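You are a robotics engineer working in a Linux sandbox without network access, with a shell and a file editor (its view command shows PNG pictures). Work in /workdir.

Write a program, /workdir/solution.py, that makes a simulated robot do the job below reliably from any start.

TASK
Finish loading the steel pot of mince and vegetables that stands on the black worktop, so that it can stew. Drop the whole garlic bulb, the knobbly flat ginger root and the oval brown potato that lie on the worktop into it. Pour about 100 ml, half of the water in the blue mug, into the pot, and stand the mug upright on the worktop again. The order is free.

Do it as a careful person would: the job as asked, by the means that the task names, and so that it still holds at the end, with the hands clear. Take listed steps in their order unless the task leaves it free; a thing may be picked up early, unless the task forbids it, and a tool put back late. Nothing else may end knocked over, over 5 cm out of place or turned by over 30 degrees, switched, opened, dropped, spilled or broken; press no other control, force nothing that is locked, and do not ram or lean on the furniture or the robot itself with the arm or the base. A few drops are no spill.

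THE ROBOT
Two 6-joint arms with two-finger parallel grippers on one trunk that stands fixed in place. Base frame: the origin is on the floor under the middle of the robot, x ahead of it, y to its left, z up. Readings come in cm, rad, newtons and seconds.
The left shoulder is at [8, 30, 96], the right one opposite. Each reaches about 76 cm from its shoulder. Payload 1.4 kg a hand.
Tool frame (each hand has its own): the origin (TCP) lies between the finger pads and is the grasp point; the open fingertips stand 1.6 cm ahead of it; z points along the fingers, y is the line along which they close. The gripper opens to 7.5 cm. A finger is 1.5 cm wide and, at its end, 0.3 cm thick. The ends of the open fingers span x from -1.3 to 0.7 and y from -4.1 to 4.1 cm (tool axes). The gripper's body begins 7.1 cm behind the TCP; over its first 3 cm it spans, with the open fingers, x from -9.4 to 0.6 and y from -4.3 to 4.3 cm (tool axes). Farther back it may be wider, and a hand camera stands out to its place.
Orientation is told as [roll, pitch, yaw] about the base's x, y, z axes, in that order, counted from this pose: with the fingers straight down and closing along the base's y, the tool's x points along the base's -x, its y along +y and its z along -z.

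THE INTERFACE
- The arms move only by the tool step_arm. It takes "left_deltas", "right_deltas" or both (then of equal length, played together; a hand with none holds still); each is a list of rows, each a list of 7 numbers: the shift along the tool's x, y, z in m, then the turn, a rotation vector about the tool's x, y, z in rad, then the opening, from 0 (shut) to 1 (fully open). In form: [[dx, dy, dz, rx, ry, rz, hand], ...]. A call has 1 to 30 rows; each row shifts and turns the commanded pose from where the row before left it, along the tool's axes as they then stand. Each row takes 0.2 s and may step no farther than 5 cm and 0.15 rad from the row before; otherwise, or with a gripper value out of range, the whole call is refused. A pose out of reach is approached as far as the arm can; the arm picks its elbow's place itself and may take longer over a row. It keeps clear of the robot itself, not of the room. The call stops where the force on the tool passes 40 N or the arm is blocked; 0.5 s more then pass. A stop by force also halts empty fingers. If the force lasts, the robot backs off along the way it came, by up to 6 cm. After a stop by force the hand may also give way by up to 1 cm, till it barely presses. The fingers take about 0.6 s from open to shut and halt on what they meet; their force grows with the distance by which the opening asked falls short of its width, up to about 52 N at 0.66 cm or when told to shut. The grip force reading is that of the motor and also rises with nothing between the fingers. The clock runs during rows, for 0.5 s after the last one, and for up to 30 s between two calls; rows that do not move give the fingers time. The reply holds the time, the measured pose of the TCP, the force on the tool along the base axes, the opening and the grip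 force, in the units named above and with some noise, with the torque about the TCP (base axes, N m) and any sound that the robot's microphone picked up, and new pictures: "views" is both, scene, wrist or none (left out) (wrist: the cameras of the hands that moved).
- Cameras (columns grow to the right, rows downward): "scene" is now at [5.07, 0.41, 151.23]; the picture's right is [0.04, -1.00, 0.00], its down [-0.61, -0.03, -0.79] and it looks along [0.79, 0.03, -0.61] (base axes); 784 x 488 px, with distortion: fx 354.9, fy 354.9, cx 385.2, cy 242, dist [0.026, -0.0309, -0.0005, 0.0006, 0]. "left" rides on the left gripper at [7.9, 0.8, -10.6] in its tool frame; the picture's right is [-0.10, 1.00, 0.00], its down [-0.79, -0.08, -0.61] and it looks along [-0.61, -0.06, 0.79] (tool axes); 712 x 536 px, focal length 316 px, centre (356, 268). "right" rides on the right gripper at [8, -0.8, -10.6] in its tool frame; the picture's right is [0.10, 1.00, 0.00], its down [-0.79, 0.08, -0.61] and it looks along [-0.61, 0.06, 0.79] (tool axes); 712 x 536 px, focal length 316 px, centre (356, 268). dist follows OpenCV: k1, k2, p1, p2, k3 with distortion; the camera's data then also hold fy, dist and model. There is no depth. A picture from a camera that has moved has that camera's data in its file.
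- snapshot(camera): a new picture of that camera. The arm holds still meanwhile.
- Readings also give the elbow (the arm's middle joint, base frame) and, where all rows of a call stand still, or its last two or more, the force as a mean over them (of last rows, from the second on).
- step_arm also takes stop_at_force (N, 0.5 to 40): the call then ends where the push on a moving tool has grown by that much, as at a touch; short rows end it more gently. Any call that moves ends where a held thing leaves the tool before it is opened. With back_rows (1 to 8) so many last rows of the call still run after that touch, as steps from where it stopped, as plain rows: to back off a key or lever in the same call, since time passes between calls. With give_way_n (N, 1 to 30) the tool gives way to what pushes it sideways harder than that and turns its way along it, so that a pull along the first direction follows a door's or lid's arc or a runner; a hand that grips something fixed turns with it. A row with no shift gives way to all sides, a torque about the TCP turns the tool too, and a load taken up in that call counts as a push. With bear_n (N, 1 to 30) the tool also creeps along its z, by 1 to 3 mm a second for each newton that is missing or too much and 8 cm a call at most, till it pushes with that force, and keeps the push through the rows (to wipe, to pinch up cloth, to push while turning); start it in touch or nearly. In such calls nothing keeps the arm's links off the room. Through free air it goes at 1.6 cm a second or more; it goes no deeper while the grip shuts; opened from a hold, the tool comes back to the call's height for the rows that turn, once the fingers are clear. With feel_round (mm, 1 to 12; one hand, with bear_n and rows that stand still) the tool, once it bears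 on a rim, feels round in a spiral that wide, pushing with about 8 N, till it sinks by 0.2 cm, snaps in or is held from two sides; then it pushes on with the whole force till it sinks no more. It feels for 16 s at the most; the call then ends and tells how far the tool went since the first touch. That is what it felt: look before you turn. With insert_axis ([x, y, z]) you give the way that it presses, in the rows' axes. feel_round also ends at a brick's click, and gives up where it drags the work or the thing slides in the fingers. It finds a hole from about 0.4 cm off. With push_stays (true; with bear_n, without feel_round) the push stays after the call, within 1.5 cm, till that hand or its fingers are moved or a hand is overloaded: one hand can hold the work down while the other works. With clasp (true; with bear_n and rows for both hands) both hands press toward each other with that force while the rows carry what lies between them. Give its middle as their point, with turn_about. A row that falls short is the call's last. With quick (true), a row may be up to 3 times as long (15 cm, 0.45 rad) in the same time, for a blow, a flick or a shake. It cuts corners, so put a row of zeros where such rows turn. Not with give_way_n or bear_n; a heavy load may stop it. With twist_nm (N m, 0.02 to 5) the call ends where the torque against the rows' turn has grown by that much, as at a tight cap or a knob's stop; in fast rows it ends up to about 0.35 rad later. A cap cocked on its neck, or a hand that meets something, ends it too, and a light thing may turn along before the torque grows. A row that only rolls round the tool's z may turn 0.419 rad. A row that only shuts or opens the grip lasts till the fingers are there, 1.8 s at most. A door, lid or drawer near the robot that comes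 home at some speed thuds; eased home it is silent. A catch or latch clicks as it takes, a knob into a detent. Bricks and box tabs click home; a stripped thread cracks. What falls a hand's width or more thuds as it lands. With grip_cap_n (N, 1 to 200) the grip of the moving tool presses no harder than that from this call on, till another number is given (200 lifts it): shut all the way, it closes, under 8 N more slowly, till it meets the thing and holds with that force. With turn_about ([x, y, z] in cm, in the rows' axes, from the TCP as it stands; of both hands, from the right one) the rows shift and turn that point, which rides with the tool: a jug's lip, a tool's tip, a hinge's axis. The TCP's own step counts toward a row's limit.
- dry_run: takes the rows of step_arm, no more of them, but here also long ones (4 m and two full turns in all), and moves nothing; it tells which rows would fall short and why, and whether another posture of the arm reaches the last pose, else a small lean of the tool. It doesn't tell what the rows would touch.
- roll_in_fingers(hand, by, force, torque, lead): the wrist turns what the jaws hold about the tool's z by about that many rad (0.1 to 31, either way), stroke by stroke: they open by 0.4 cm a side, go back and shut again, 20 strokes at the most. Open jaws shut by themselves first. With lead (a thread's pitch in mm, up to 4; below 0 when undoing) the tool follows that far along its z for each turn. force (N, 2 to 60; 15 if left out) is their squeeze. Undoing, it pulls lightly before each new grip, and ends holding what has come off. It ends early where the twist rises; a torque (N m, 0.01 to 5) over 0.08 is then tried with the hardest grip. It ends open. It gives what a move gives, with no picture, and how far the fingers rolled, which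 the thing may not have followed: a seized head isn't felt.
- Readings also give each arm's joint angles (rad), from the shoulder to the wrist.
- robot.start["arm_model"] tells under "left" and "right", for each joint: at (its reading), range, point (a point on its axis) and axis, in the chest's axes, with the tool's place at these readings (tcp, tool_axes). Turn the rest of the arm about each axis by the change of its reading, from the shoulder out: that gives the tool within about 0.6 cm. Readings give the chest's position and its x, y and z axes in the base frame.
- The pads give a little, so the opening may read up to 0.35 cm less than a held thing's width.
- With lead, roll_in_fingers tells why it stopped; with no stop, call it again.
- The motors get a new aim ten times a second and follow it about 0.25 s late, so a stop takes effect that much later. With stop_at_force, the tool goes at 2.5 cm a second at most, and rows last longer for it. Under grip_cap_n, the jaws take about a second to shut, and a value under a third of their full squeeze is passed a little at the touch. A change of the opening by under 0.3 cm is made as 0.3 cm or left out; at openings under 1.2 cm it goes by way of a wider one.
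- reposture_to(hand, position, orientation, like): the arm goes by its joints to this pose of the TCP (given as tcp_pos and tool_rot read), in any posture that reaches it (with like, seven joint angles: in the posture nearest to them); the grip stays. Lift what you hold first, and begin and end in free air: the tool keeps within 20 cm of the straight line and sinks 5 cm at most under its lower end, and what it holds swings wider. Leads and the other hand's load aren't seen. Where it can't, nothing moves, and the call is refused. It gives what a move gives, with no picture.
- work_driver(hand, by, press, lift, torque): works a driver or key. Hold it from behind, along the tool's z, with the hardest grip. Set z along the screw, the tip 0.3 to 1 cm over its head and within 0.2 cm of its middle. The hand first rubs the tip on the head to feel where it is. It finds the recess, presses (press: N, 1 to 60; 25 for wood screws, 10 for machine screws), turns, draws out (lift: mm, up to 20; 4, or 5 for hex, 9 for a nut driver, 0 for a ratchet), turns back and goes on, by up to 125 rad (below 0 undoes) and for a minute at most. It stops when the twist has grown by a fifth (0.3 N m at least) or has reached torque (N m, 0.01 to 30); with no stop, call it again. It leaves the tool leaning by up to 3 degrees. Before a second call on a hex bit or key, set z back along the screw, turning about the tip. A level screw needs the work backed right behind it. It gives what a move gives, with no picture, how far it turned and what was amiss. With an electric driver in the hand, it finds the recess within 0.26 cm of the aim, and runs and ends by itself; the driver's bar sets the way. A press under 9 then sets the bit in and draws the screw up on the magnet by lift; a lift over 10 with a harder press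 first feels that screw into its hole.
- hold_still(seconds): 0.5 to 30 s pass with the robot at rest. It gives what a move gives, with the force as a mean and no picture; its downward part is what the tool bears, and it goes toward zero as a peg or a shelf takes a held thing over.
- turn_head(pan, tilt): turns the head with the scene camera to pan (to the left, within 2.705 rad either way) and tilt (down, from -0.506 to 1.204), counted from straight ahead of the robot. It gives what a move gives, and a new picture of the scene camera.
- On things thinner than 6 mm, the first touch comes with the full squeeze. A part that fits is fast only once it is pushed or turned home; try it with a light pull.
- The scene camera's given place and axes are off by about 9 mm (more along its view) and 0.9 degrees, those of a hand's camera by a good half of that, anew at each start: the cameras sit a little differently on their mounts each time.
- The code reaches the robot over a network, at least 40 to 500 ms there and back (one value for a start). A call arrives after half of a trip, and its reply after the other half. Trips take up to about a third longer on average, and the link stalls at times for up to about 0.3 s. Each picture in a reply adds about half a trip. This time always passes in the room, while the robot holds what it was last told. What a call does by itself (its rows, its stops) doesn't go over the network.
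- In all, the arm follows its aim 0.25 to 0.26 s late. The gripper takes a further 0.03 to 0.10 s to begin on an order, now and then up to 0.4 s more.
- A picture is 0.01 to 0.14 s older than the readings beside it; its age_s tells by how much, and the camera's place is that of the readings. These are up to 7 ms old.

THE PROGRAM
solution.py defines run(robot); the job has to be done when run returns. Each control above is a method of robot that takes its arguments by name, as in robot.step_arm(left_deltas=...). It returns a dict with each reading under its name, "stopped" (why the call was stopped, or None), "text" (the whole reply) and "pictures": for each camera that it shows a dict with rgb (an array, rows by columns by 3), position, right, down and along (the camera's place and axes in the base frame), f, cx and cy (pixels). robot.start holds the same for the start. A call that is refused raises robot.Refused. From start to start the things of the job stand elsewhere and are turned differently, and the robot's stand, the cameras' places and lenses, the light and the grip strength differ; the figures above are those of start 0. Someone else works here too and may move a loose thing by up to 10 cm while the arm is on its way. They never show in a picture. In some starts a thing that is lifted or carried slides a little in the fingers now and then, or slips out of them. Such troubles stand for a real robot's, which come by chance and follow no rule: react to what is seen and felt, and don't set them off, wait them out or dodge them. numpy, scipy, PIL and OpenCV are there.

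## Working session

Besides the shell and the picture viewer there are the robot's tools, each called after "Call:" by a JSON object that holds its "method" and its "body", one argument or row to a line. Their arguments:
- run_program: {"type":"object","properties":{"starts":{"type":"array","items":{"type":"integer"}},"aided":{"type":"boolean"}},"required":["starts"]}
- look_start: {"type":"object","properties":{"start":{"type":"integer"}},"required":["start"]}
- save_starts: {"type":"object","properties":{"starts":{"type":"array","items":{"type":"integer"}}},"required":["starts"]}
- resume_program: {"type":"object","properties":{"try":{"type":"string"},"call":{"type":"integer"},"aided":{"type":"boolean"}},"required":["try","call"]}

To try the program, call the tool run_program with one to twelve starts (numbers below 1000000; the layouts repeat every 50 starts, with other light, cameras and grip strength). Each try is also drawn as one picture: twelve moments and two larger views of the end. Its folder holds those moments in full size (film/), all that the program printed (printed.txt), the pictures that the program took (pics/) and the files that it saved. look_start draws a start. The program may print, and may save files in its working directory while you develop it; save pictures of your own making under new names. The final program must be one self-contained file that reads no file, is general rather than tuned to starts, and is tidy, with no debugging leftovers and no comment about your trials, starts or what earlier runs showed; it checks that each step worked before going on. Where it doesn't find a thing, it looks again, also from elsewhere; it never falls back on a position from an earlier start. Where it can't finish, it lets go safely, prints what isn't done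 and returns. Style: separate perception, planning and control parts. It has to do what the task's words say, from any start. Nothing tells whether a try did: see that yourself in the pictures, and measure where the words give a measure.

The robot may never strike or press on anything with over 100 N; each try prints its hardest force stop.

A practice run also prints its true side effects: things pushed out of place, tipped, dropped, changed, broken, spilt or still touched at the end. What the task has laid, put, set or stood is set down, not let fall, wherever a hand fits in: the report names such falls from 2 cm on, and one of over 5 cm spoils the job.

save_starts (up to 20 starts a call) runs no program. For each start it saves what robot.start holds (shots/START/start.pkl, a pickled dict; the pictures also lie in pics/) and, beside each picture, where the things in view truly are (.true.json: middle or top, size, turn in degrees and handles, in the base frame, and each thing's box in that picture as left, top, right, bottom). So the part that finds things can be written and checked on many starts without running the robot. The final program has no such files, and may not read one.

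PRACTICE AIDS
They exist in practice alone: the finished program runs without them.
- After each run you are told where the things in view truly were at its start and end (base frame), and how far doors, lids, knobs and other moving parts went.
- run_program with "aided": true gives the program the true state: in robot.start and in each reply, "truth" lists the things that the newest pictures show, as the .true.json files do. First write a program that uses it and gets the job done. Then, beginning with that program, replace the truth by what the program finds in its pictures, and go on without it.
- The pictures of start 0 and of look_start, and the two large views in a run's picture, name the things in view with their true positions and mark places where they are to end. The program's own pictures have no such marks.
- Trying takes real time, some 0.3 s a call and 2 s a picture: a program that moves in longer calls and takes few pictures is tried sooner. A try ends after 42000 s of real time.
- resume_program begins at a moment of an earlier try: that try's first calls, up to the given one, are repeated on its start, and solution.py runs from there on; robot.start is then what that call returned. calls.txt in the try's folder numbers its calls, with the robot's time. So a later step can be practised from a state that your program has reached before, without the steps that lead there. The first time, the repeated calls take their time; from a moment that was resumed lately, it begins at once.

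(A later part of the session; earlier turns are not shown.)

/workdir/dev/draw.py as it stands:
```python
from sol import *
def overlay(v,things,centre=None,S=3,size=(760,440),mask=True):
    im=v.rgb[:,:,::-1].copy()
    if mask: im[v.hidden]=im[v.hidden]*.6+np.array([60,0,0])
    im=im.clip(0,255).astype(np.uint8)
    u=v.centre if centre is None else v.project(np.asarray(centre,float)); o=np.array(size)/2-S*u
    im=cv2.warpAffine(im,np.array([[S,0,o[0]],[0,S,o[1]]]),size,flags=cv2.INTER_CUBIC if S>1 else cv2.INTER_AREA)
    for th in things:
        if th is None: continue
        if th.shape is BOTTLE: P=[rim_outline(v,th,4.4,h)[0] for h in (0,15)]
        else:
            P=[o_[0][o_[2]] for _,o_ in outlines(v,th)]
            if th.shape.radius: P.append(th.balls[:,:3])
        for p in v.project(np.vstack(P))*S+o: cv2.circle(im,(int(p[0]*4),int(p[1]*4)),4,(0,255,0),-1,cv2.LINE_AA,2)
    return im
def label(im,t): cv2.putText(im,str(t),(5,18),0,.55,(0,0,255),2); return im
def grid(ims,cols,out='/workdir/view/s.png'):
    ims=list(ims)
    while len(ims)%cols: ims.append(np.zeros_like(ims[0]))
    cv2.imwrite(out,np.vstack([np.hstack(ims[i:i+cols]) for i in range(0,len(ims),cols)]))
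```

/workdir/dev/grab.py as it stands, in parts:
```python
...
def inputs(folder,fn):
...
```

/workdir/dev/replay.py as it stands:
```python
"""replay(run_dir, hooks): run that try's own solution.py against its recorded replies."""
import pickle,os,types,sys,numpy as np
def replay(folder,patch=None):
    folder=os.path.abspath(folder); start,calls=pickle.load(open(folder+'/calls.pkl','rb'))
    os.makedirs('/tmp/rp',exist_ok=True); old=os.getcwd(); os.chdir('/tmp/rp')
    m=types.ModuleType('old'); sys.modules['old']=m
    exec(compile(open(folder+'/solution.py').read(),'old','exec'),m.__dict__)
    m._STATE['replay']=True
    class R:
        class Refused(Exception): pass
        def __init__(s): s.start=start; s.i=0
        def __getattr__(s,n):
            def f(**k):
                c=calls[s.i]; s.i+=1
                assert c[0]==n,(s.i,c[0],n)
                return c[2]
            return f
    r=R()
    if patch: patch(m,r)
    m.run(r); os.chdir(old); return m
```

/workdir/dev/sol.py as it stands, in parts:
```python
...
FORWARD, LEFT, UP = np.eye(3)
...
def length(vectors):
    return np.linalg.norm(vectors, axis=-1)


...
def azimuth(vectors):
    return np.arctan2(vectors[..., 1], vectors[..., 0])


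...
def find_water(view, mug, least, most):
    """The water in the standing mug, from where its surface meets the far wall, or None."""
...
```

Call:
{"method": "run_program", "body": {
  "starts": [100,101,102,103,104,105],
  "aided": true
}}

```text
start 100: the program ran to its end; ended at 345 s after 144 calls; force stops 0; side effects: none; picture: runs/013_start100/film.png
truly, at the start (base frame, cm): garlic bulb middle [50.9, 22.0, 94.6], turned -90.0 degrees; steel pot middle [63.9, 10.0, 97.3], turned -90.0 degrees; ginger root middle [52.9, -5.0, 93.4], turned 0.0 degrees; potato middle [51.4, -15.0, 94.6], turned 0.0 degrees; mug middle [64.9, -16.5, 96.7], turned -96.0 degrees; black worktop top [84.0, -51.0, 92.0], turned -90.0 degrees; wooden spoon middle [62.0, -38.0, 92.6], turned 0.0 degrees; front right burner knob middle [57.3, 38.0, 82.8], turned to 0.0 degrees (shut 0.0, open 170.0); garlic paste jar middle [64.0, -55.0, 97.1], turned -90.0 degrees; jar lid middle [64.0, -55.0, 102.0], turned -90.0 degrees; left pan cupboard door middle [52.9, -39.1, 51.6], turned to 0.0 degrees (shut 0.0, open 108.0); sunflower oil bottle middle [78.4, -23.0, 105.6], turned -120.0 degrees; onion bowl middle [81.4, -35.5, 95.7], turned -90.0 degrees
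truly, at the end (base frame, cm): garlic bulb middle [56.9, 14.4, 97.2], turned -77.0 degrees; steel pot middle [64.2, 10.4, 97.3], turned -90.0 degrees; ginger root middle [64.6, 17.1, 96.7], turned -11.0 degrees; potato middle [62.3, 8.4, 96.8], turned 39.0 degrees; mug middle [50.8, -2.2, 96.7], turned -123.0 degrees; black worktop top [84.0, -51.0, 92.0], turned -90.0 degrees; jar lid middle [64.0, -55.0, 102.0], turned -90.0 degrees; wooden spoon middle [62.0, -38.0, 92.6], turned 0.0 degrees; garlic paste jar middle [64.0, -55.0, 97.1], turned -90.0 degrees; back right burner knob middle [57.3, 45.5, 82.8], turned to 0.0 degrees (shut 0.0, open 170.0); front right burner knob middle [57.3, 38.0, 82.8], turned to 0.0 degrees (shut 0.0, open 170.0)
truly, parts that move: front right burner knob turns from 0 (shut) to 170 (open) degrees: 0 at the start, 0 to 0 on the way, 0 at the end; left pan cupboard door turns from 0 (shut) to 108 (open) degrees: 0 at the start, 0 to 0 on the way, 0 at the end; back right burner knob turns from 0 (shut) to 170 (open) degrees: 0 at the start, 0 to 0 on the way, 0 at the end; top drawer slides from 0 (shut) to 475 (open) mm: 0 at the start, 0 to 0 on the way, 0 at the end; second drawer slides from 0 (shut) to 475 (open) mm: 0 at the start, 0 to 0 on the way, 0 at the end
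Done: the three foods are in the pot, and about 100 ml of water.

start 101: the program ran to its end; ended at 279 s after 102 calls; force stops 0; side effects: none; picture: runs/013_start101/film.png
truly, at the start (base frame, cm): garlic bulb middle [43.0, 13.9, 94.6], turned -90.0 degrees; steel pot middle [56.0, 1.9, 97.3], turned -90.0 degrees; ginger root middle [45.0, -13.1, 93.4], turned 0.0 degrees; potato middle [49.9, -22.3, 94.6], turned 169.0 degrees; mug middle [47.2, -36.2, 96.7], turned -151.0 degrees; black worktop top [74.0, -56.0, 92.0], turned -90.0 degrees; front right burner knob middle [47.3, 33.0, 82.8], turned to 0.0 degrees (shut 0.0, open 170.0); wooden spoon middle [54.1, -46.1, 92.6], turned 0.0 degrees; medium burner cap middle [64.2, 43.1, 91.9], turned -90.0 degrees; oven temperature knob middle [47.3, 61.8, 82.8], turned to 0.0 degrees (shut 0.0, open 270.0); garlic paste jar middle [54.0, -60.0, 97.1], turned -90.0 degrees; jar lid middle [54.0, -60.0, 102.0], turned -90.0 degrees; left pan cupboard door middle [42.9, -44.1, 51.6], turned to 0.0 degrees (shut 0.0, open 108.0); sunflower oil bottle middle [70.5, -31.1, 105.6], turned -120.0 degrees; top drawer middle [62.7, -2.0, 78.9], slid to 0.0 (shut 0.0, open 47.5); teaspoon middle [72.5, -23.1, 92.7], turned -10.0 degrees
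truly, at the end (base frame, cm): garlic bulb middle [47.9, 8.4, 97.2], turned -79.0 degrees; steel pot middle [56.0, 1.9, 97.3], turned -90.0 degrees; ginger root middle [57.8, 6.2, 97.0], turned -45.0 degrees; potato middle [50.8, 0.1, 96.9], turned -148.0 degrees; mug middle [47.3, -36.3, 96.7], turned -148.0 degrees; black worktop top [74.0, -56.0, 92.0], turned -90.0 degrees; jar lid middle [54.0, -60.0, 102.0], turned -90.0 degrees; wooden spoon middle [54.1, -46.1, 92.6], turned 0.0 degrees; back right burner knob middle [47.3, 40.5, 82.8], turned to 0.0 degrees (shut 0.0, open 170.0); garlic paste jar middle [54.0, -60.0, 97.1], turned -90.0 degrees; front right burner knob middle [47.3, 33.0, 82.8], turned to 0.0 degrees (shut 0.0, open 170.0); oven temperature knob middle [47.3, 61.8, 82.8], turned to 0.0 degrees (shut 0.0, open 270.0); medium burner cap middle [64.2, 43.1, 91.9], turned -90.0 degrees
truly, parts that move: front right burner knob turns from 0 (shut) to 170 (open) degrees: 0 at the start, 0 to 0 on the way, 0 at the end; oven temperature knob turns from 0 (shut) to 270 (open) degrees: 0 at the start, 0 to 0 on the way, 0 at the end; left pan cupboard door turns from 0 (shut) to 108 (open) degrees: 0 at the start, 0 to 0 on the way, 0 at the end; top drawer slides from 0 (shut) to 475 (open) mm: 0 at the start, 0 to 0 on the way, 0 at the end; back right burner knob turns from 0 (shut) to 170 (open) degrees: 0 at the start, 0 to 0 on the way, 0 at the end; second drawer slides from 0 (shut) to 475 (open) mm: 0 at the start, 0 to 0 on the way, 0 at the end
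Done: the three foods are in the pot, and about 100 ml of water.

start 102: the program ran to its end; ended at 311 s after 122 calls; force stops 0; side effects: none; picture: runs/013_start102/film.png
truly, at the start (base frame, cm): garlic bulb middle [41.4, 22.0, 94.6], turned -90.0 degrees; steel pot middle [54.4, 10.0, 97.3], turned -90.0 degrees; ginger root middle [43.4, -5.0, 93.4], turned 0.0 degrees; potato middle [41.9, -15.0, 94.6], turned 0.0 degrees; mug middle [49.6, -25.2, 96.7], turned -171.0 degrees; black worktop top [74.0, -51.0, 92.0], turned -90.0 degrees; front right burner knob middle [47.3, 38.0, 82.8], turned to 0.0 degrees (shut 0.0, open 170.0); back right burner knob middle [47.3, 45.5, 82.8], turned to 0.0 degrees (shut 0.0, open 170.0); wooden spoon middle [52.5, -38.0, 92.6], turned 0.0 degrees; medium burner cap middle [64.2, 48.1, 91.9], turned -90.0 degrees; oven temperature knob middle [47.3, 66.8, 82.8], turned to 0.0 degrees (shut 0.0, open 270.0); garlic paste jar middle [54.0, -55.0, 97.1], turned -90.0 degrees; jar lid middle [54.0, -55.0, 102.0], turned -90.0 degrees; pan support middle [76.5, 47.8, 91.8], turned -90.0 degrees; left pan cupboard door middle [42.9, -39.1, 51.6], turned to 0.0 degrees (shut 0.0, open 108.0); sunflower oil bottle middle [68.9, -23.0, 105.6], turned -120.0 degrees
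truly, at the end (base frame, cm): garlic bulb middle [60.2, 6.0, 97.0], turned -90.0 degrees; steel pot middle [54.4, 10.0, 97.3], turned -90.0 degrees; ginger root middle [57.8, 14.4, 97.2], turned -46.0 degrees; potato middle [50.9, 9.1, 96.9], turned 37.0 degrees; mug middle [50.2, -28.2, 96.7], turned -179.0 degrees; black worktop top [74.0, -51.0, 92.0], turned -90.0 degrees; jar lid middle [54.0, -55.0, 102.0], turned -90.0 degrees; wooden spoon middle [52.5, -38.0, 92.6], turned 0.0 degrees; garlic paste jar middle [54.0, -55.0, 97.1], turned -90.0 degrees; back right burner knob middle [47.3, 45.5, 82.8], turned to 0.0 degrees (shut 0.0, open 170.0); front right burner knob middle [47.3, 38.0, 82.8], turned to 0.0 degrees (shut 0.0, open 170.0); oven temperature knob middle [47.3, 66.8, 82.8], turned to 0.0 degrees (shut 0.0, open 270.0); medium burner cap middle [64.2, 48.1, 91.9], turned -90.0 degrees
truly, parts that move: front right burner knob turns from 0 (shut) to 170 (open) degrees: 0 at the start, 0 to 0 on the way, 0 at the end; back right burner knob turns from 0 (shut) to 170 (open) degrees: 0 at the start, 0 to 0 on the way, 0 at the end; oven temperature knob turns from 0 (shut) to 270 (open) degrees: 0 at the start, 0 to 0 on the way, 0 at the end; left pan cupboard door turns from 0 (shut) to 108 (open) degrees: 0 at the start, 0 to 0 on the way, 0 at the end; oven door turns from 0 (shut) to 88 (open) degrees: -0 at the start, -0 to -0 on the way, -0 at the end; top drawer slides from 0 (shut) to 475 (open) mm: 0 at the start, 0 to 0 on the way, 0 at the end; second drawer slides from 0 (shut) to 475 (open) mm: 0 at the start, 0 to 0 on the way, 0 at the end
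Looking again: the potato is 2.6 cm from where it was.
Looking again: the right arm was stopped (stopped in row 7 (right hand): the held thing left the tool; the commanded pose is now the measured one).
Done: the three foods are in the pot, and about 91 ml of water.

start 103: the program ran to its end; ended at 471 s after 159 calls; force stops 0; side effects: none; picture: runs/013_start103/film.png
truly, at the start (base frame, cm): garlic bulb middle [38.0, 13.2, 94.6], turned -90.0 degrees; steel pot middle [51.0, 1.2, 97.3], turned -90.0 degrees; ginger root middle [40.0, -13.8, 93.4], turned 0.0 degrees; potato middle [36.7, -28.3, 94.6], turned 113.0 degrees; mug middle [50.1, -36.4, 96.7], turned -45.0 degrees; black worktop top [69.0, -56.0, 92.0], turned -90.0 degrees; front right burner knob middle [42.3, 33.0, 82.8], turned to 0.0 degrees (shut 0.0, open 170.0); back right burner knob middle [42.3, 40.5, 82.8], turned to 0.0 degrees (shut 0.0, open 170.0); jar lid middle [49.0, -60.0, 102.0], turned -90.0 degrees; wooden spoon middle [49.1, -46.8, 92.6], turned 0.0 degrees; garlic paste jar middle [49.0, -60.0, 97.1], turned -90.0 degrees; medium burner cap middle [59.2, 43.1, 91.9], turned -90.0 degrees; oven temperature knob middle [42.3, 61.8, 82.8], turned to 0.0 degrees (shut 0.0, open 270.0); sunflower oil bottle middle [65.5, -31.8, 105.6], turned -120.0 degrees; pan support middle [71.5, 42.8, 91.8], turned -90.0 degrees
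truly, at the end (base frame, cm): garlic bulb middle [57.2, -3.2, 96.4], turned -20.0 degrees; steel pot middle [51.0, 1.2, 97.3], turned -90.0 degrees; ginger root middle [50.9, 4.0, 96.8], turned -35.0 degrees; potato middle [47.2, -3.2, 97.0], turned -136.0 degrees; mug middle [49.7, -36.2, 96.7], turned -53.0 degrees; black worktop top [69.0, -56.0, 92.0], turned -90.0 degrees; jar lid middle [49.0, -60.0, 102.0], turned -90.0 degrees; wooden spoon middle [49.1, -46.8, 92.6], turned 0.0 degrees; garlic paste jar middle [49.0, -60.0, 97.1], turned -90.0 degrees; back right burner knob middle [42.3, 40.5, 82.8], turned to 0.0 degrees (shut 0.0, open 170.0); front right burner knob middle [42.3, 33.0, 82.8], turned to 0.0 degrees (shut 0.0, open 170.0); medium burner cap middle [59.2, 43.1, 91.9], turned -90.0 degrees; oven temperature knob middle [42.3, 61.8, 82.8], turned to 0.0 degrees (shut 0.0, open 270.0); sunflower oil bottle middle [65.5, -31.8, 105.6], turned -120.0 degrees; lid middle [65.5, -31.8, 118.7], turned -120.0 degrees; onion bowl middle [68.5, -44.3, 95.7], turned -90.0 degrees
truly, parts that move: front right burner knob turns from 0 (shut) to 170 (open) degrees: 0 at the start, 0 to 0 on the way, 0 at the end; back right burner knob turns from 0 (shut) to 170 (open) degrees: 0 at the start, 0 to 0 on the way, 0 at the end; oven temperature knob turns from 0 (shut) to 270 (open) degrees: 0 at the start, 0 to 0 on the way, 0 at the end; top drawer slides from 0 (shut) to 475 (open) mm: 0 at the start, 0 to 0 on the way, 0 at the end; second drawer slides from 0 (shut) to 475 (open) mm: 0 at the start, 0 to 0 on the way, 0 at the end
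Looking again: the ginger root is 2.2 cm from where it was.
Looking again: the water in the mug is not to be seen.
Done: the three foods are in the pot, and about 97 ml of water.

start 104: the program ran to its end; ended at 262 s after 102 calls; force stops 0; side effects: none; picture: runs/013_start104/film.png
truly, at the start (base frame, cm): garlic bulb middle [43.0, 22.0, 94.6], turned -90.0 degrees; steel pot middle [56.0, 10.0, 97.3], turned -90.0 degrees; ginger root middle [45.0, -5.0, 93.4], turned 0.0 degrees; potato middle [42.0, -21.2, 94.6], turned 18.0 degrees; mug middle [55.3, -25.2, 96.7], turned 166.0 degrees; black worktop top [74.0, -51.0, 92.0], turned -90.0 degrees; front right burner knob middle [47.3, 38.0, 82.8], turned to 0.0 degrees (shut 0.0, open 170.0); wooden spoon middle [54.1, -38.0, 92.6], turned 0.0 degrees; garlic paste jar middle [54.0, -55.0, 97.1], turned -90.0 degrees; jar lid middle [54.0, -55.0, 102.0], turned -90.0 degrees; medium burner cap middle [64.2, 48.1, 91.9], turned -90.0 degrees; left pan cupboard door middle [42.9, -39.1, 51.6], turned to 0.0 degrees (shut 0.0, open 108.0); top drawer middle [62.7, 3.0, 78.9], slid to 0.0 (shut 0.0, open 47.5); onion bowl middle [73.5, -35.5, 95.7], turned -90.0 degrees
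truly, at the end (base frame, cm): garlic bulb middle [62.4, 6.0, 96.7], turned -65.0 degrees; steel pot middle [56.0, 10.0, 97.3], turned -90.0 degrees; ginger root middle [59.1, 16.8, 97.2], turned -31.0 degrees; potato middle [53.2, 9.6, 96.9], turned 33.0 degrees; mug middle [56.1, -25.2, 96.7], turned 166.0 degrees; black worktop top [74.0, -51.0, 92.0], turned -90.0 degrees; jar lid middle [54.0, -55.0, 102.0], turned -90.0 degrees; garlic paste jar middle [54.0, -55.0, 97.1], turned -90.0 degrees; wooden spoon middle [54.1, -38.0, 92.6], turned 0.0 degrees; front right burner knob middle [47.3, 38.0, 82.8], turned to 0.0 degrees (shut 0.0, open 170.0); back right burner knob middle [47.3, 45.5, 82.8], turned to 0.0 degrees (shut 0.0, open 170.0); medium burner cap middle [64.2, 48.1, 91.9], turned -90.0 degrees; oven temperature knob middle [47.3, 66.8, 82.8], turned to 0.0 degrees (shut 0.0, open 270.0)
truly, parts that move: front right burner knob turns from 0 (shut) to 170 (open) degrees: 0 at the start, 0 to 0 on the way, 0 at the end; left pan cupboard door turns from 0 (shut) to 108 (open) degrees: 0 at the start, 0 to 0 on the way, 0 at the end; top drawer slides from 0 (shut) to 475 (open) mm: 0 at the start, 0 to 0 on the way, 0 at the end; back right burner knob turns from 0 (shut) to 170 (open) degrees: 0 at the start, 0 to 0 on the way, 0 at the end; oven temperature knob turns from 0 (shut) to 270 (open) degrees: 0 at the start, 0 to 0 on the way, 0 at the end; second drawer slides from 0 (shut) to 475 (open) mm: 0 at the start, 0 to 0 on the way, 0 at the end
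Done: the three foods are in the pot, and about 112 ml of water.

start 105: the program ran to its end; ended at 279 s after 111 calls; force stops 0; side effects: none; picture: runs/013_start105/film.png
truly, at the start (base frame, cm): garlic bulb middle [38.0, 15.9, 94.6], turned -90.0 degrees; steel pot middle [51.0, 3.9, 97.3], turned -90.0 degrees; ginger root middle [40.0, -11.1, 93.4], turned 0.0 degrees; potato middle [38.3, -23.0, 94.6], turned 90.0 degrees; mug middle [51.6, -25.5, 96.7], turned 7.0 degrees; black worktop top [69.0, -56.0, 92.0], turned -90.0 degrees; front right burner knob middle [42.3, 33.0, 82.8], turned to 0.0 degrees (shut 0.0, open 170.0); back right burner knob middle [42.3, 40.5, 82.8], turned to 0.0 degrees (shut 0.0, open 170.0); jar lid middle [49.0, -60.0, 102.0], turned -90.0 degrees; wooden spoon middle [49.1, -44.1, 92.6], turned 0.0 degrees; garlic paste jar middle [49.0, -60.0, 97.1], turned -90.0 degrees; medium burner cap middle [59.2, 43.1, 91.9], turned -90.0 degrees; oven temperature knob middle [42.3, 61.8, 82.8], turned to 0.0 degrees (shut 0.0, open 270.0); pan support middle [71.5, 42.8, 91.8], turned -90.0 degrees; sunflower oil bottle middle [65.5, -29.1, 105.6], turned -120.0 degrees
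truly, at the end (base frame, cm): garlic bulb middle [56.9, 0.1, 96.6], turned -94.0 degrees; steel pot middle [51.0, 3.9, 97.3], turned -90.0 degrees; ginger root middle [42.1, -10.3, 93.1], turned -53.0 degrees; potato middle [47.1, 3.0, 96.9], turned 42.0 degrees; mug middle [51.7, -25.5, 96.7], turned 5.0 degrees; black worktop top [69.0, -56.0, 92.0], turned -90.0 degrees; jar lid middle [49.0, -60.0, 102.0], turned -90.0 degrees; wooden spoon middle [49.1, -44.1, 92.6], turned 0.0 degrees; garlic paste jar middle [49.0, -60.0, 97.1], turned -90.0 degrees; back right burner knob middle [42.3, 40.5, 82.8], turned to 0.0 degrees (shut 0.0, open 170.0); front right burner knob middle [42.3, 33.0, 82.8], turned to 0.0 degrees (shut 0.0, open 170.0); medium burner cap middle [59.2, 43.1, 91.9], turned -90.0 degrees; oven temperature knob middle [42.3, 61.8, 82.8], turned to 0.0 degrees (shut 0.0, open 270.0); sunflower oil bottle middle [65.5, -29.1, 105.6], turned -120.0 degrees; lid middle [65.5, -29.1, 118.7], turned -120.0 degrees; onion bowl middle [68.5, -41.6, 95.7], turned -90.0 degrees
truly, parts that move: front right burner knob turns from 0 (shut) to 170 (open) degrees: 0 at the start, 0 to 0 on the way, 0 at the end; back right burner knob turns from 0 (shut) to 170 (open) degrees: 0 at the start, 0 to 0 on the way, 0 at the end; oven temperature knob turns from 0 (shut) to 270 (open) degrees: 0 at the start, 0 to 0 on the way, 0 at the end; top drawer slides from 0 (shut) to 475 (open) mm: 0 at the start, 0 to 0 on the way, 0 at the end; second drawer slides from 0 (shut) to 475 (open) mm: 0 at the start, 0 to 0 on the way, 0 at the end
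Looking again: the left arm was stopped (stopped in row 10 (left hand): the held thing left the tool; the commanded pose is now the measured one).
Looking again: neither hand can take the ginger root.
Looking again: neither hand can take the ginger root.
Looking again: neither hand can take the ginger root.
Looking again: neither hand can take the ginger root.
Looking again: neither hand can take the ginger root.
Looking again: neither hand can take the ginger root.
Looking again: neither hand can take the ginger root.
Not done: the ginger root is not seen in the pot.
```

```bash
cd /workdir; for s in 102 103 104 105; do echo == $s; grep -v '  go\|learn\|patch\|survey\|mount' runs/013_start$s/dbg.txt | cut -c1-230; done
```

```text
== 102
[13|33s] MISHAP the potato is 2.6 cm from where it was
[20|51s] reached potato right q [ 25.   16.3  93.2  52.   -8.3 -23.5] cost 0.02 pitch 20.0
[21|53s] shut 6.37 26.1
[26|64s] opened at [-4.2  -2.54  6.67] w 7.49
[36|90s] reached ginger root left q [-51.   36.4  68.1  50.9  26.   44.4] cost 0.66 pitch 35.0
[37|93s] shut 2.26 25.7
[42|106s] opened at [0.83 6.42 6.51] w 5.12
[50|130s] reached garlic bulb left q [ -6.1   2.  118.4  24.8 -21.2 -27.2] cost 0.57 pitch 40.0
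[51|133s] shut 5.38 26.9
[56|146s] opened at [ 5.34 -3.63  6.18] w 7.49
[61|161s] water 203 depth 3.62
[61|161s] pour rating right 3.8 wrist offset -0.0
[66|175s] reached mug right q [ 3.1 10.2 98.6 26.4 -2.2 -2.4] cost 0.84 pitch 45.0
[67|177s] shut 0.99 53.8
[68|178s] held: moved [ 0.24  0.08 -0.02] [-1.  -1.6  1. ] depth 2.86 w 0.99 tilt 2.3 centre [ 51.39 -26.32  96.68] truth {'centre': [49.5, -25.3, 96.8], 'tilt': 1}
[71|184s] held: moved [ 0.39 -0.04  0.1 ] [ -0.5 -11.2   0.4] depth 3.27 w 0.68 tilt 10.8 centre [ 51.24 -26.1   98.95] truth {'centre': [49.6, -24.9, 98.9], 'tilt': 8}
[72|187s] STOPPED stopped in row 7 (right hand): the held thing left the tool; the commanded pose is now the measured one
[72|187s] MISHAP the right arm was stopped (stopped in row 7 (right hand): the held thing left the tool; the commanded pose is now the measured one)
[76|191s] opened at [ -2.93 -38.18  13.51] w 3.59
[81|205s] water 205 depth 3.58
[81|205s] pour rating right 3.9 wrist offset -0.0
[86|220s] reached mug right q [-1.3 11.4 97.1 26.8  0.9  0.8] cost 0.84 pitch 45.0
[87|222s] shut 0.96 54.0
[88|222s] held: moved [0.34 0.11 0.03] [-0.9 -2.   0.9] depth 2.99 w 0.96 tilt 2.8 centre [ 51.99 -28.92  96.66] truth {'centre': [50.0, -28.0, 96.8], 'tilt': 1}
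[91|228s] held: moved [ 0.16 -0.04 -0.15] [ 0.7 -4.9 -0.7] depth 3.05 w 0.78 tilt 4.8 centre [ 51.62 -28.96  98.72] truth {'centre': [49.7, -27.9, 98.8], 'tilt': 3}
[95|243s] held: moved [ 0.05 -0.02  0.07] [ 0.3 -0.8 -0.3] depth 3.17 w 0.78 tilt 39.9 centre [ 56.46   3.15 106.99] truth {'centre': [54.6, 4.1, 107.0], 'tilt': 39}
[96|245s] tipped to 38.7 is 39.5 lip [-4.4  -3.18 16.17] dir 161.2 lip angle -65.2 q [ 42.3  38.8  44.6  33.6 -23.7  24.7]
[99|254s] tipped to 58.9 is 58.1 lip [-4.4  -3.18 16.17] dir 161.2 lip angle -65.2 q [ 46.6  29.9  72.6  -0.9 -33.5  41.6]
[100|255s] held: moved [ 0.04 -0.01  0.05] [ 0.2 -0.8 -0.2] depth 3.26 w 0.78 tilt 58.7 centre [ 57.03   3.11 107.42] truth {'centre': [55.4, 4.0, 107.4], 'tilt': 57}
[101|259s] tipped to 62.9 is 62.2 lip [-4.4  -3.18 16.17] dir 161.2 lip angle -65.2 q [ 47.3  29.6  75.3  -6.1 -34.8  45.5]
[103|263s] waited 3.0 tilt [np.float64(63.1)] 62
[104|268s] tipped to 38.7 is 39.5 lip [-4.4  -3.18 16.17] dir 161.2 lip angle -65.2 q [ 42.2  40.3  41.9  35.8 -24.   24.1]
[105|269s] waited 1.0 tilt [np.float64(39.5)] 38
[108|280s] held: moved [-0.01  0.   -0.15] [-0.1 -0.8  0.1] depth 3.13 w 0.73 tilt 1.4 centre [ 51.99 -28.79  99.25] truth {'centre': [50.3, -27.8, 99.4], 'tilt': 1}
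[116|291s] opened at [ -2.34 -41.61   7.34] w 3.64
[121|306s] water 112 depth 5.98
== 103
[16|45s] reached potato right q [  4.5  -0.2 112.2  56.9 -17.3 -70.6] cost 0.22 pitch 20.6
[17|48s] shut 6.29 28.4
[22|64s] opened at [-3.11 -3.54  6.24] w 7.48
[27|86s] MISHAP the ginger root is 2.2 cm from where it was
[36|116s] reached ginger root left q [-65.9  47.4  52.2  57.7  39.7  55.9] cost 0.97 pitch 45.0
[37|120s] shut 2.22 26.4
[42|135s] opened at [-2.03  5.17  6.38] w 5.13
[52|169s] reached garlic bulb left q [-25.7  -7.9 131.1  12.8 -10.1 -10.1] cost 0.54 pitch 45.0
[53|172s] shut 5.37 27.8
[58|187s] opened at [ 7.27 -1.54  5.81] w 7.48
[63|203s] water None depth None
[65|207s] water None depth None
[67|211s] water None depth None
[67|211s] MISHAP the water in the mug is not to be seen
[71|222s] water None depth None
[73|226s] water 203 depth 3.62
[73|226s] pour rating right 2.4 wrist offset 1.0
[78|241s] reached mug right q [-2.5 14.9 85.5 49.5  1.4  2.1] cost 0.26 pitch 30.0
[79|244s] shut 0.66 58.2
[80|245s] held: moved [-0.2  -0.28 -0.13] [ 0.2 -0.  -0.1] depth 2.77 w 0.66 tilt 0.3 centre [ 49.43 -35.11  96.59] truth {'centre': [49.7, -36.5, 96.8], 'tilt': 1}
[83|252s] held: moved [ 0.   -0.   -0.02] [-0.2  0.   0.1] depth 2.76 w 0.66 tilt 0.5 centre [ 49.37 -35.08  98.84] truth {'centre': [49.5, -36.4, 98.9], 'tilt': 0}
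[87|269s] held: moved [-0.01 -0.    0.01] [ 0.1 -0.3 -0.1] depth 2.77 w 0.66 tilt 39.1 centre [ 49.49   6.6  106.61] truth {'centre': [49.8, 5.2, 106.9], 'tilt': 39}
[88|272s] tipped to 39.0 is 39.5 lip [-1.61 -0.91 16.3 ] dir 283.0 lip angle -80.4 q [ 29.7  30.4  52.7  45.9  37.7 -12.5]
[89|279s] tipped to 58.9 is 58.7 lip [-1.61 -0.91 16.3 ] dir 283.0 lip angle -80.4 q [ 24.1  22.   77.6  11.5  51.7 -31.7]
[90|281s] held: moved [-0.01  0.01  0.02] [ 0.4 -0.1 -0.2] depth 2.76 w 0.66 tilt 58.3 centre [ 49.43   6.88 108.4 ] truth {'centre': [49.5, 5.7, 108.7], 'tilt': 58}
[91|285s] tipped to 62.9 is 62.8 lip [-1.61 -0.91 16.3 ] dir 283.0 lip angle -80.4 q [ 22.9  21.3  81.7   2.9  54.6 -37.7]
[93|291s] waited 3.0 tilt [np.float64(63.1)] 63
[94|296s] tipped to 39.0 is 40.0 lip [-1.61 -0.91 16.3 ] dir 283.0 lip angle -80.4 q [ 29.5  30.5  52.3  45.7  38.7 -12.6]
[95|298s] waited 1.0 tilt [np.float64(40.0)] 40
[98|309s] held: moved [ 0.02 -0.   -0.04] [-0.5  0.4  0.3] depth 2.75 w 0.66 tilt 1.0 centre [ 49.87 -35.14  99.37] truth {'centre': [50.1, -36.2, 99.7], 'tilt': 1}
[105|324s] opened at [ -2.52 -32.08   7.69] w 3.56
[110|338s] water None depth None
[112|342s] water None depth None
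[114|347s] water 118 depth 5.82
[114|347s] pour rating right 1.8 wrist offset 1.1
[119|363s] reached mug right q [-2.3 19.2 78.  57.9  1.1  2.1] cost 0.16 pitch 25.0
[120|366s] shut 0.59 58.0
[121|367s] held: moved [-0.21 -0.3   0.09] [ 1.9  0.4 -0.9] depth 2.90 w 0.59 tilt 2.3 centre [ 49.16 -35.05  96.53] truth {'centre': [49.3, -36.6, 96.9], 'tilt': 2}
[124|375s] held: moved [ 0.    0.   -0.01] [-0.   0.1  0. ] depth 2.89 w 0.59 tilt 0.7 centre [ 49.21 -34.94  98.83] truth {'centre': [49.3, -36.4, 99.2], 'tilt': 0}
[128|391s] held: moved [-0.01  0.    0.03] [ 0.3 -0.3 -0.2] depth 2.89 w 0.59 tilt 53.2 centre [ 51.37   7.67 107.23] truth {'centre': [51.6, 6.1, 107.5], 'tilt': 53}
[129|394s] tipped to 53.3 is 53.8 lip [ 0.09  0.15 14.83] dir 278.9 lip angle -80.3 q [ 26.1  30.7  61.1  27.9  47.1 -27.8]
[132|401s] tipped to 60.2 is 60.0 lip [ 0.09  0.15 14.83] dir 278.9 lip angle -80.3 q [ 24.2  28.7  70.8  13.5  51.  -35.5]
[133|402s] held: moved [-0.01  0.    0.01] [ 0.3 -0.1 -0.1] depth 2.89 w 0.59 tilt 59.8 centre [ 51.7    7.93 106.84] truth {'centre': [51.7, 6.7, 107.1], 'tilt': 60}
[134|407s] tipped to 64.2 is 64.1 lip [ 0.09  0.15 14.83] dir 278.9 lip angle -80.3 q [ 22.9  28.   75.    5.   54.1 -40.9]
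[137|414s] waited 3.0 tilt [np.float64(64.4)] 64
[138|417s] tipped to 53.3 is 54.2 lip [ 0.09  0.15 14.83] dir 278.9 lip angle -80.3 q [ 26.   30.7  61.3  27.3  48.1 -27.8]
[139|419s] waited 1.0 tilt [np.float64(54.2)] 54
[142|431s] held: moved [ 0.02  0.   -0.02] [-0.3  0.6  0.1] depth 2.88 w 0.59 tilt 0.5 centre [ 49.43 -34.94  99.42] truth {'centre': [49.6, -36.2, 99.8], 'tilt': 1}
[149|445s] opened at [ -3.   -32.02   7.63] w 3.61
[154|459s] water None depth None
[156|463s] water None depth None
[158|467s] water 106 depth 6.14
== 104
[16|38s] reached potato right q [14.3 13.8 96.4 54.8  1.1  4.3] cost 0.0 pitch 15.0
[17|41s] shut 6.37 26.9
[24|54s] opened at [-3.83 -1.98  6.74] w 7.47
[33|79s] reached ginger root left q [-49.9  37.   67.1  51.4  25.8  43.6] cost 0.63 pitch 35.0
[34|82s] shut 2.32 26.5
[39|95s] opened at [-0.09  7.25  6.66] w 5.13
[51|124s] reached garlic bulb left q [ -5.4   3.6 116.4  25.2 -21.3 -27.7] cost 0.8 pitch 40.0
[52|126s] shut 5.36 26.5
[57|139s] opened at [ 6.57 -1.63  6.28] w 7.47
[62|154s] water 205 depth 3.58
[62|154s] pour rating right 5.3 wrist offset 1.8
[67|168s] reached mug right q [ 9.9 18.8 91.6 20.  -1.8 -1.6] cost 1.21 pitch 50.0
[68|170s] shut 1.2 54.7
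[69|170s] held: moved [ 0.51 -0.15 -0.26] [ 0.  -0.7 -0. ] depth 2.80 w 1.20 tilt 0.7 centre [ 54.98 -24.45  96.48] truth {'centre': [55.1, -25.0, 96.8], 'tilt': 1}
[72|176s] held: moved [ 0.11  0.05 -0.15] [-0.3 -4.3  0.4] depth 2.86 w 0.99 tilt 3.4 centre [ 54.78 -24.76  98.4 ] truth {'centre': [55.1, -25.3, 98.6], 'tilt': 4}
[76|191s] held: moved [-0.05 -0.01 -0.07] [-0.2  0.9  0.2] depth 2.77 w 0.99 tilt 38.5 centre [ 49.19  11.61 106.84] truth {'centre': [49.6, 11.5, 107.1], 'tilt': 39}
[77|193s] tipped to 38.7 is 39.0 lip [-3.06 -3.55 15.89] dir 296.6 lip angle 76.6 q [ 33.7  40.7  48.9  24.8  41.9 -16.4]
[78|200s] tipped to 58.6 is 58.6 lip [-3.06 -3.55 15.89] dir 296.6 lip angle 76.6 q [ 29.7  36.5  69.2 -11.2  49.4 -42.7]
[79|201s] held: moved [-0.26 -0.09 -0.28] [ 0.1  5.  -0.1] depth 2.30 w 0.99 tilt 55.8 centre [ 49.21  12.01 107.49] truth {'centre': [49.8, 12.1, 107.8], 'tilt': 58}
[80|207s] tipped to 62.6 is 63.0 lip [-3.06 -3.55 15.89] dir 296.6 lip angle 76.6 q [ 29.   34.   79.2 -29.3  46.5 -53.2]
[81|210s] waited 3.0 tilt [np.float64(62.9)] 66
[82|215s] tipped to 38.7 is 39.2 lip [-3.06 -3.55 15.89] dir 296.6 lip angle 76.6 q [ 33.4  34.2  62.3  10.7  40.5 -20.8]
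[83|216s] waited 1.0 tilt [np.float64(39.2)] 42
[86|228s] held: moved [0.33 0.11 0.29] [ 0.1 -6.1 -0.1] depth 2.83 w 0.94 tilt 6.8 centre [ 55.79 -24.41  99.75] truth {'centre': [56.0, -25.1, 100.0], 'tilt': 8}
[96|242s] opened at [  1.35 -32.88   7.38] w 3.63
[101|257s] water 92 depth 6.5
== 105
[17|41s] reached potato right q [ 12.5   2.4 109.7  55.3  12.9  78.6] cost 0.38 pitch 18.0
[18|43s] shut 6.3 27.1
[23|55s] opened at [-3.87 -2.18  6.39] w 7.5
[31|80s] reached ginger root left q [-61.4  41.3  61.1  55.1  34.4  53.4] cost 0.81 pitch 40.0
[32|83s] shut 2.28 26.4
[34|89s] STOPPED stopped in row 10 (left hand): the held thing left the tool; the commanded pose is now the measured one
[34|89s] MISHAP the left arm was stopped (stopped in row 10 (left hand): the held thing left the tool; the commanded pose is now the measured one)
[38|93s] opened at [-8.51 -8.22 16.27] w 5.1
[41|102s] MISHAP neither hand can take the ginger root
[42|105s] MISHAP neither hand can take the ginger root
[43|107s] MISHAP neither hand can take the ginger root
[44|110s] MISHAP neither hand can take the ginger root
[45|112s] MISHAP neither hand can take the ginger root
[46|115s] MISHAP neither hand can take the ginger root
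[47|117s] MISHAP neither hand can take the ginger root
[56|139s] reached garlic bulb left q [-22.1  -7.  126.7  21.   -7.7 -16.9] cost 0.79 pitch 40.3
[57|142s] shut 5.4 26.9
[62|156s] opened at [ 5.38 -2.68  6.05] w 7.5
[67|174s] water 205 depth 3.58
[67|174s] pour rating right 2.6 wrist offset 0.7
[75|192s] reached mug right q [11.  14.2 88.9 42.3 -2.2 -2.8] cost 0.41 pitch 35.0
[76|194s] shut 0.67 54.9
[77|194s] held: moved [-0.07 -0.1  -0.06] [ 1.2 -0.2 -0.8] depth 2.97 w 0.67 tilt 1.4 centre [ 51.48 -25.29  96.98] truth {'centre': [51.5, -25.5, 96.8], 'tilt': 1}
[81|201s] held: moved [ 0.    0.   -0.01] [ 0.  0. -0.] depth 2.96 w 0.67 tilt 0.8 centre [ 50.94 -25.38  98.58] truth {'centre': [50.9, -25.5, 98.4], 'tilt': 1}
[85|214s] held: moved [-0.1   0.03  0.  ] [ 0.9 -3.5 -0.6] depth 2.97 w 0.63 tilt 40.3 centre [ 49.93  10.76 108.33] truth {'centre': [50.2, 10.6, 108.0], 'tilt': 40}
[86|217s] tipped to 38.7 is 39.5 lip [-0.72 -0.29 16.19] dir 283.1 lip angle -124.5 q [ 32.8  37.7  43.6  43.5  38.6 -14. ]
[88|224s] tipped to 58.6 is 58.5 lip [-0.72 -0.29 16.19] dir 283.1 lip angle -124.5 q [ 27.9  28.8  72.5   4.4  50.8 -34.8]
[89|225s] held: moved [-0.01  0.01  0.02] [ 0.3 -0.3 -0.2] depth 2.97 w 0.63 tilt 58.3 centre [ 50.33  10.58 109.11] truth {'centre': [50.5, 10.7, 108.9], 'tilt': 58}
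[90|229s] tipped to 62.6 is 62.6 lip [-0.72 -0.29 16.19] dir 283.1 lip angle -124.5 q [ 27.1  28.   76.7  -4.7  52.8 -41. ]
[92|234s] waited 3.0 tilt [np.float64(62.5)] 63
[93|238s] tipped to 38.7 is 39.6 lip [-0.72 -0.29 16.19] dir 283.1 lip angle -124.5 q [ 32.7  38.6  42.1  44.7  39.3 -13.8]
[94|240s] waited 1.0 tilt [np.float64(39.6)] 39
[97|250s] held: moved [ 0.    0.01 -0.28] [-0.2 -1.   0.1] depth 2.72 w 0.60 tilt 1.1 centre [ 51.26 -25.1   98.95] truth {'centre': [51.5, -25.2, 99.0], 'tilt': 1}
[105|262s] opened at [ -1.78 -26.19   7.85] w 3.58
[110|275s] water 109 depth 6.06
```

View /workdir/runs/013_start105/film.png

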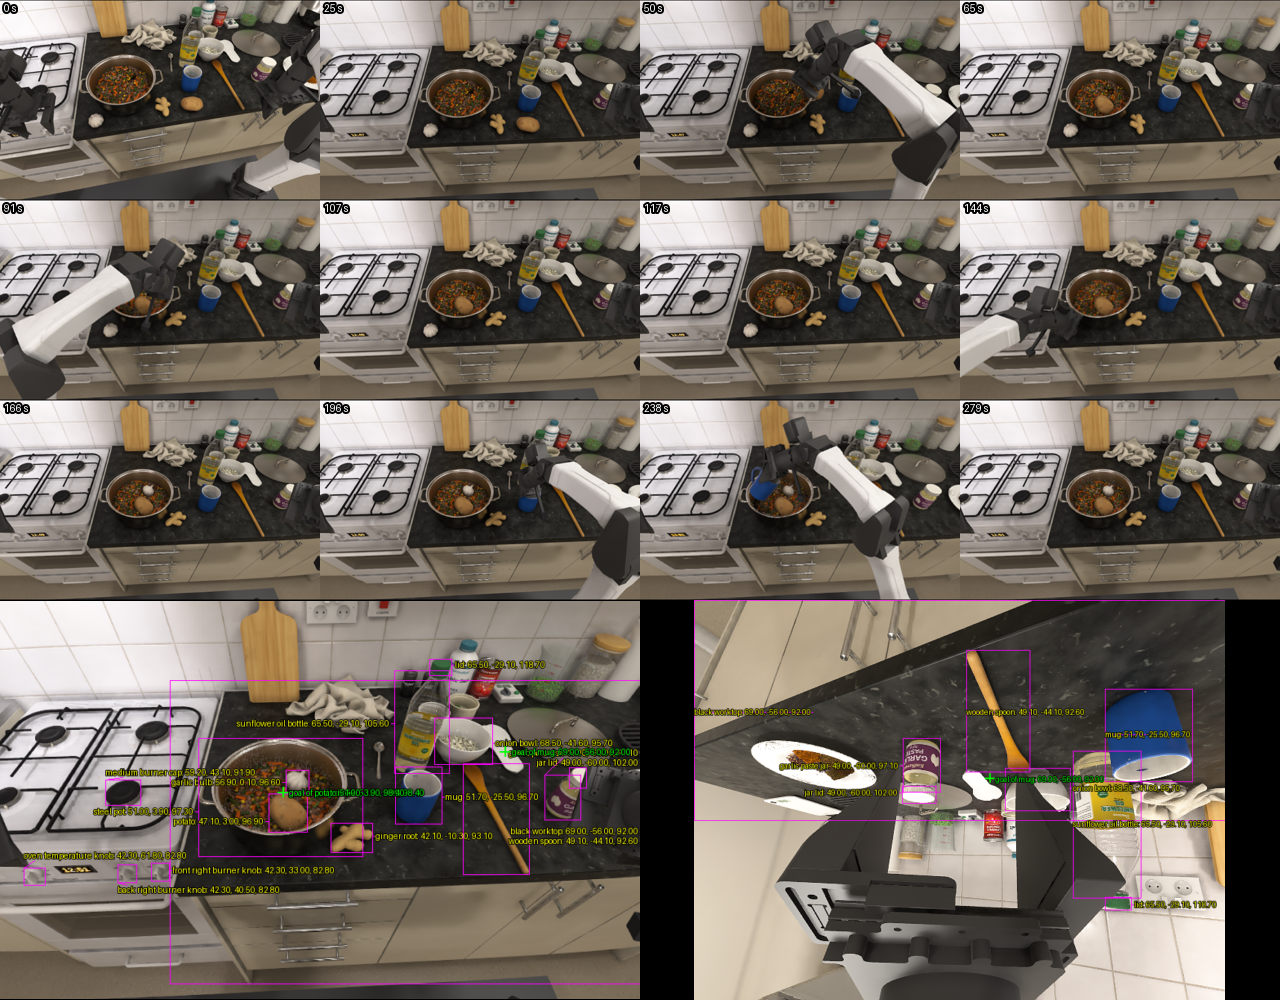

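```bash
cd /workdir; (python3 dev/grab.py runs/013_start103 runs/013_start100 runs/013_start101 &  python3 dev/grab.py runs/013_start104 runs/013_start102 runs/013_start105; wait); cat > dev/tw.py <<'EOF'
import sys,time; sys.path.insert(0,'/workdir/dev')
import sol; from sol import *
from grab import inputs
from draw import *
np.set_printoptions(suppress=True,precision=2,linewidth=200)
ims=[]
for r in sys.argv[1:]:
    for c in inputs('/workdir/runs/'+r,'find_water'):
        v,m,lo,hi=c['args']; w=find_water(v,m,lo,hi); e=v.eye-m.top
        print(r,c['i'],'old',c['res'] and round(c['res']),'new',w and round(w),'eye az %.0f el %.0f d %.0f'%(np.degrees(azimuth(e)),np.degrees(np.arctan2(e[2],length(e[:2]))),length(e)))
        if len(ims)<12: ims.append(label(overlay(v,[],m.top-UP,1.7,(330,300)),'%s %d %s'%(r[-3:],c['i'],w and round(w))))
grid(ims,4)
EOF
python3 dev/tw.py 013_start103 013_start104
```

```text
Done: the three foods are in the pot, and about 112 ml of water.
Looking again: the potato is 2.6 cm from where it was.
Looking again: the right arm was stopped (stopped in row 7 (right hand): the held thing left the tool; the commanded pose is now the measured one).
Done: the three foods are in the pot, and about 91 ml of water.
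Looking again: the left arm was stopped (stopped in row 10 (left hand): the held thing left the tool; the commanded pose is now the measured one).
Looking again: neither hand can take the ginger root.
Looking again: neither hand can take the ginger root.
Looking again: neither hand can take the ginger root.
Looking again: neither hand can take the ginger root.
Looking again: neither hand can take the ginger root.
Looking again: neither hand can take the ginger root.
Looking again: neither hand can take the ginger root.
Not done: the ginger root is not seen in the pot.
Looking again: the ginger root is 2.2 cm from where it was.
Looking again: the water in the mug is not to be seen.
Done: the three foods are in the pot, and about 97 ml of water.
Done: the three foods are in the pot, and about 100 ml of water.
Done: the three foods are in the pot, and about 100 ml of water.
013_start103 63 old None new None eye az -158 el 42 d 15
013_start103 65 old None new None eye az -157 el 47 d 14
013_start103 67 old None new None eye az -165 el 40 d 16
013_start103 71 old None new None eye az -157 el 42 d 15
013_start103 73 old 203 new 203 eye az -161 el 48 d 15
013_start103 110 old None new None eye az -155 el 43 d 15
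013_start103 112 old None new None eye az -164 el 48 d 15
013_start103 114 old 118 new 118 eye az -171 el 38 d 15
013_start103 154 old None new None eye az -157 el 44 d 15
013_start103 156 old None new None eye az -169 el 47 d 15
013_start103 158 old 106 new 106 eye az -169 el 39 d 15
013_start104 62 old 205 new 205 eye az -139 el 42 d 15
013_start104 101 old 92 new 92 eye az -141 el 44 d 17
```

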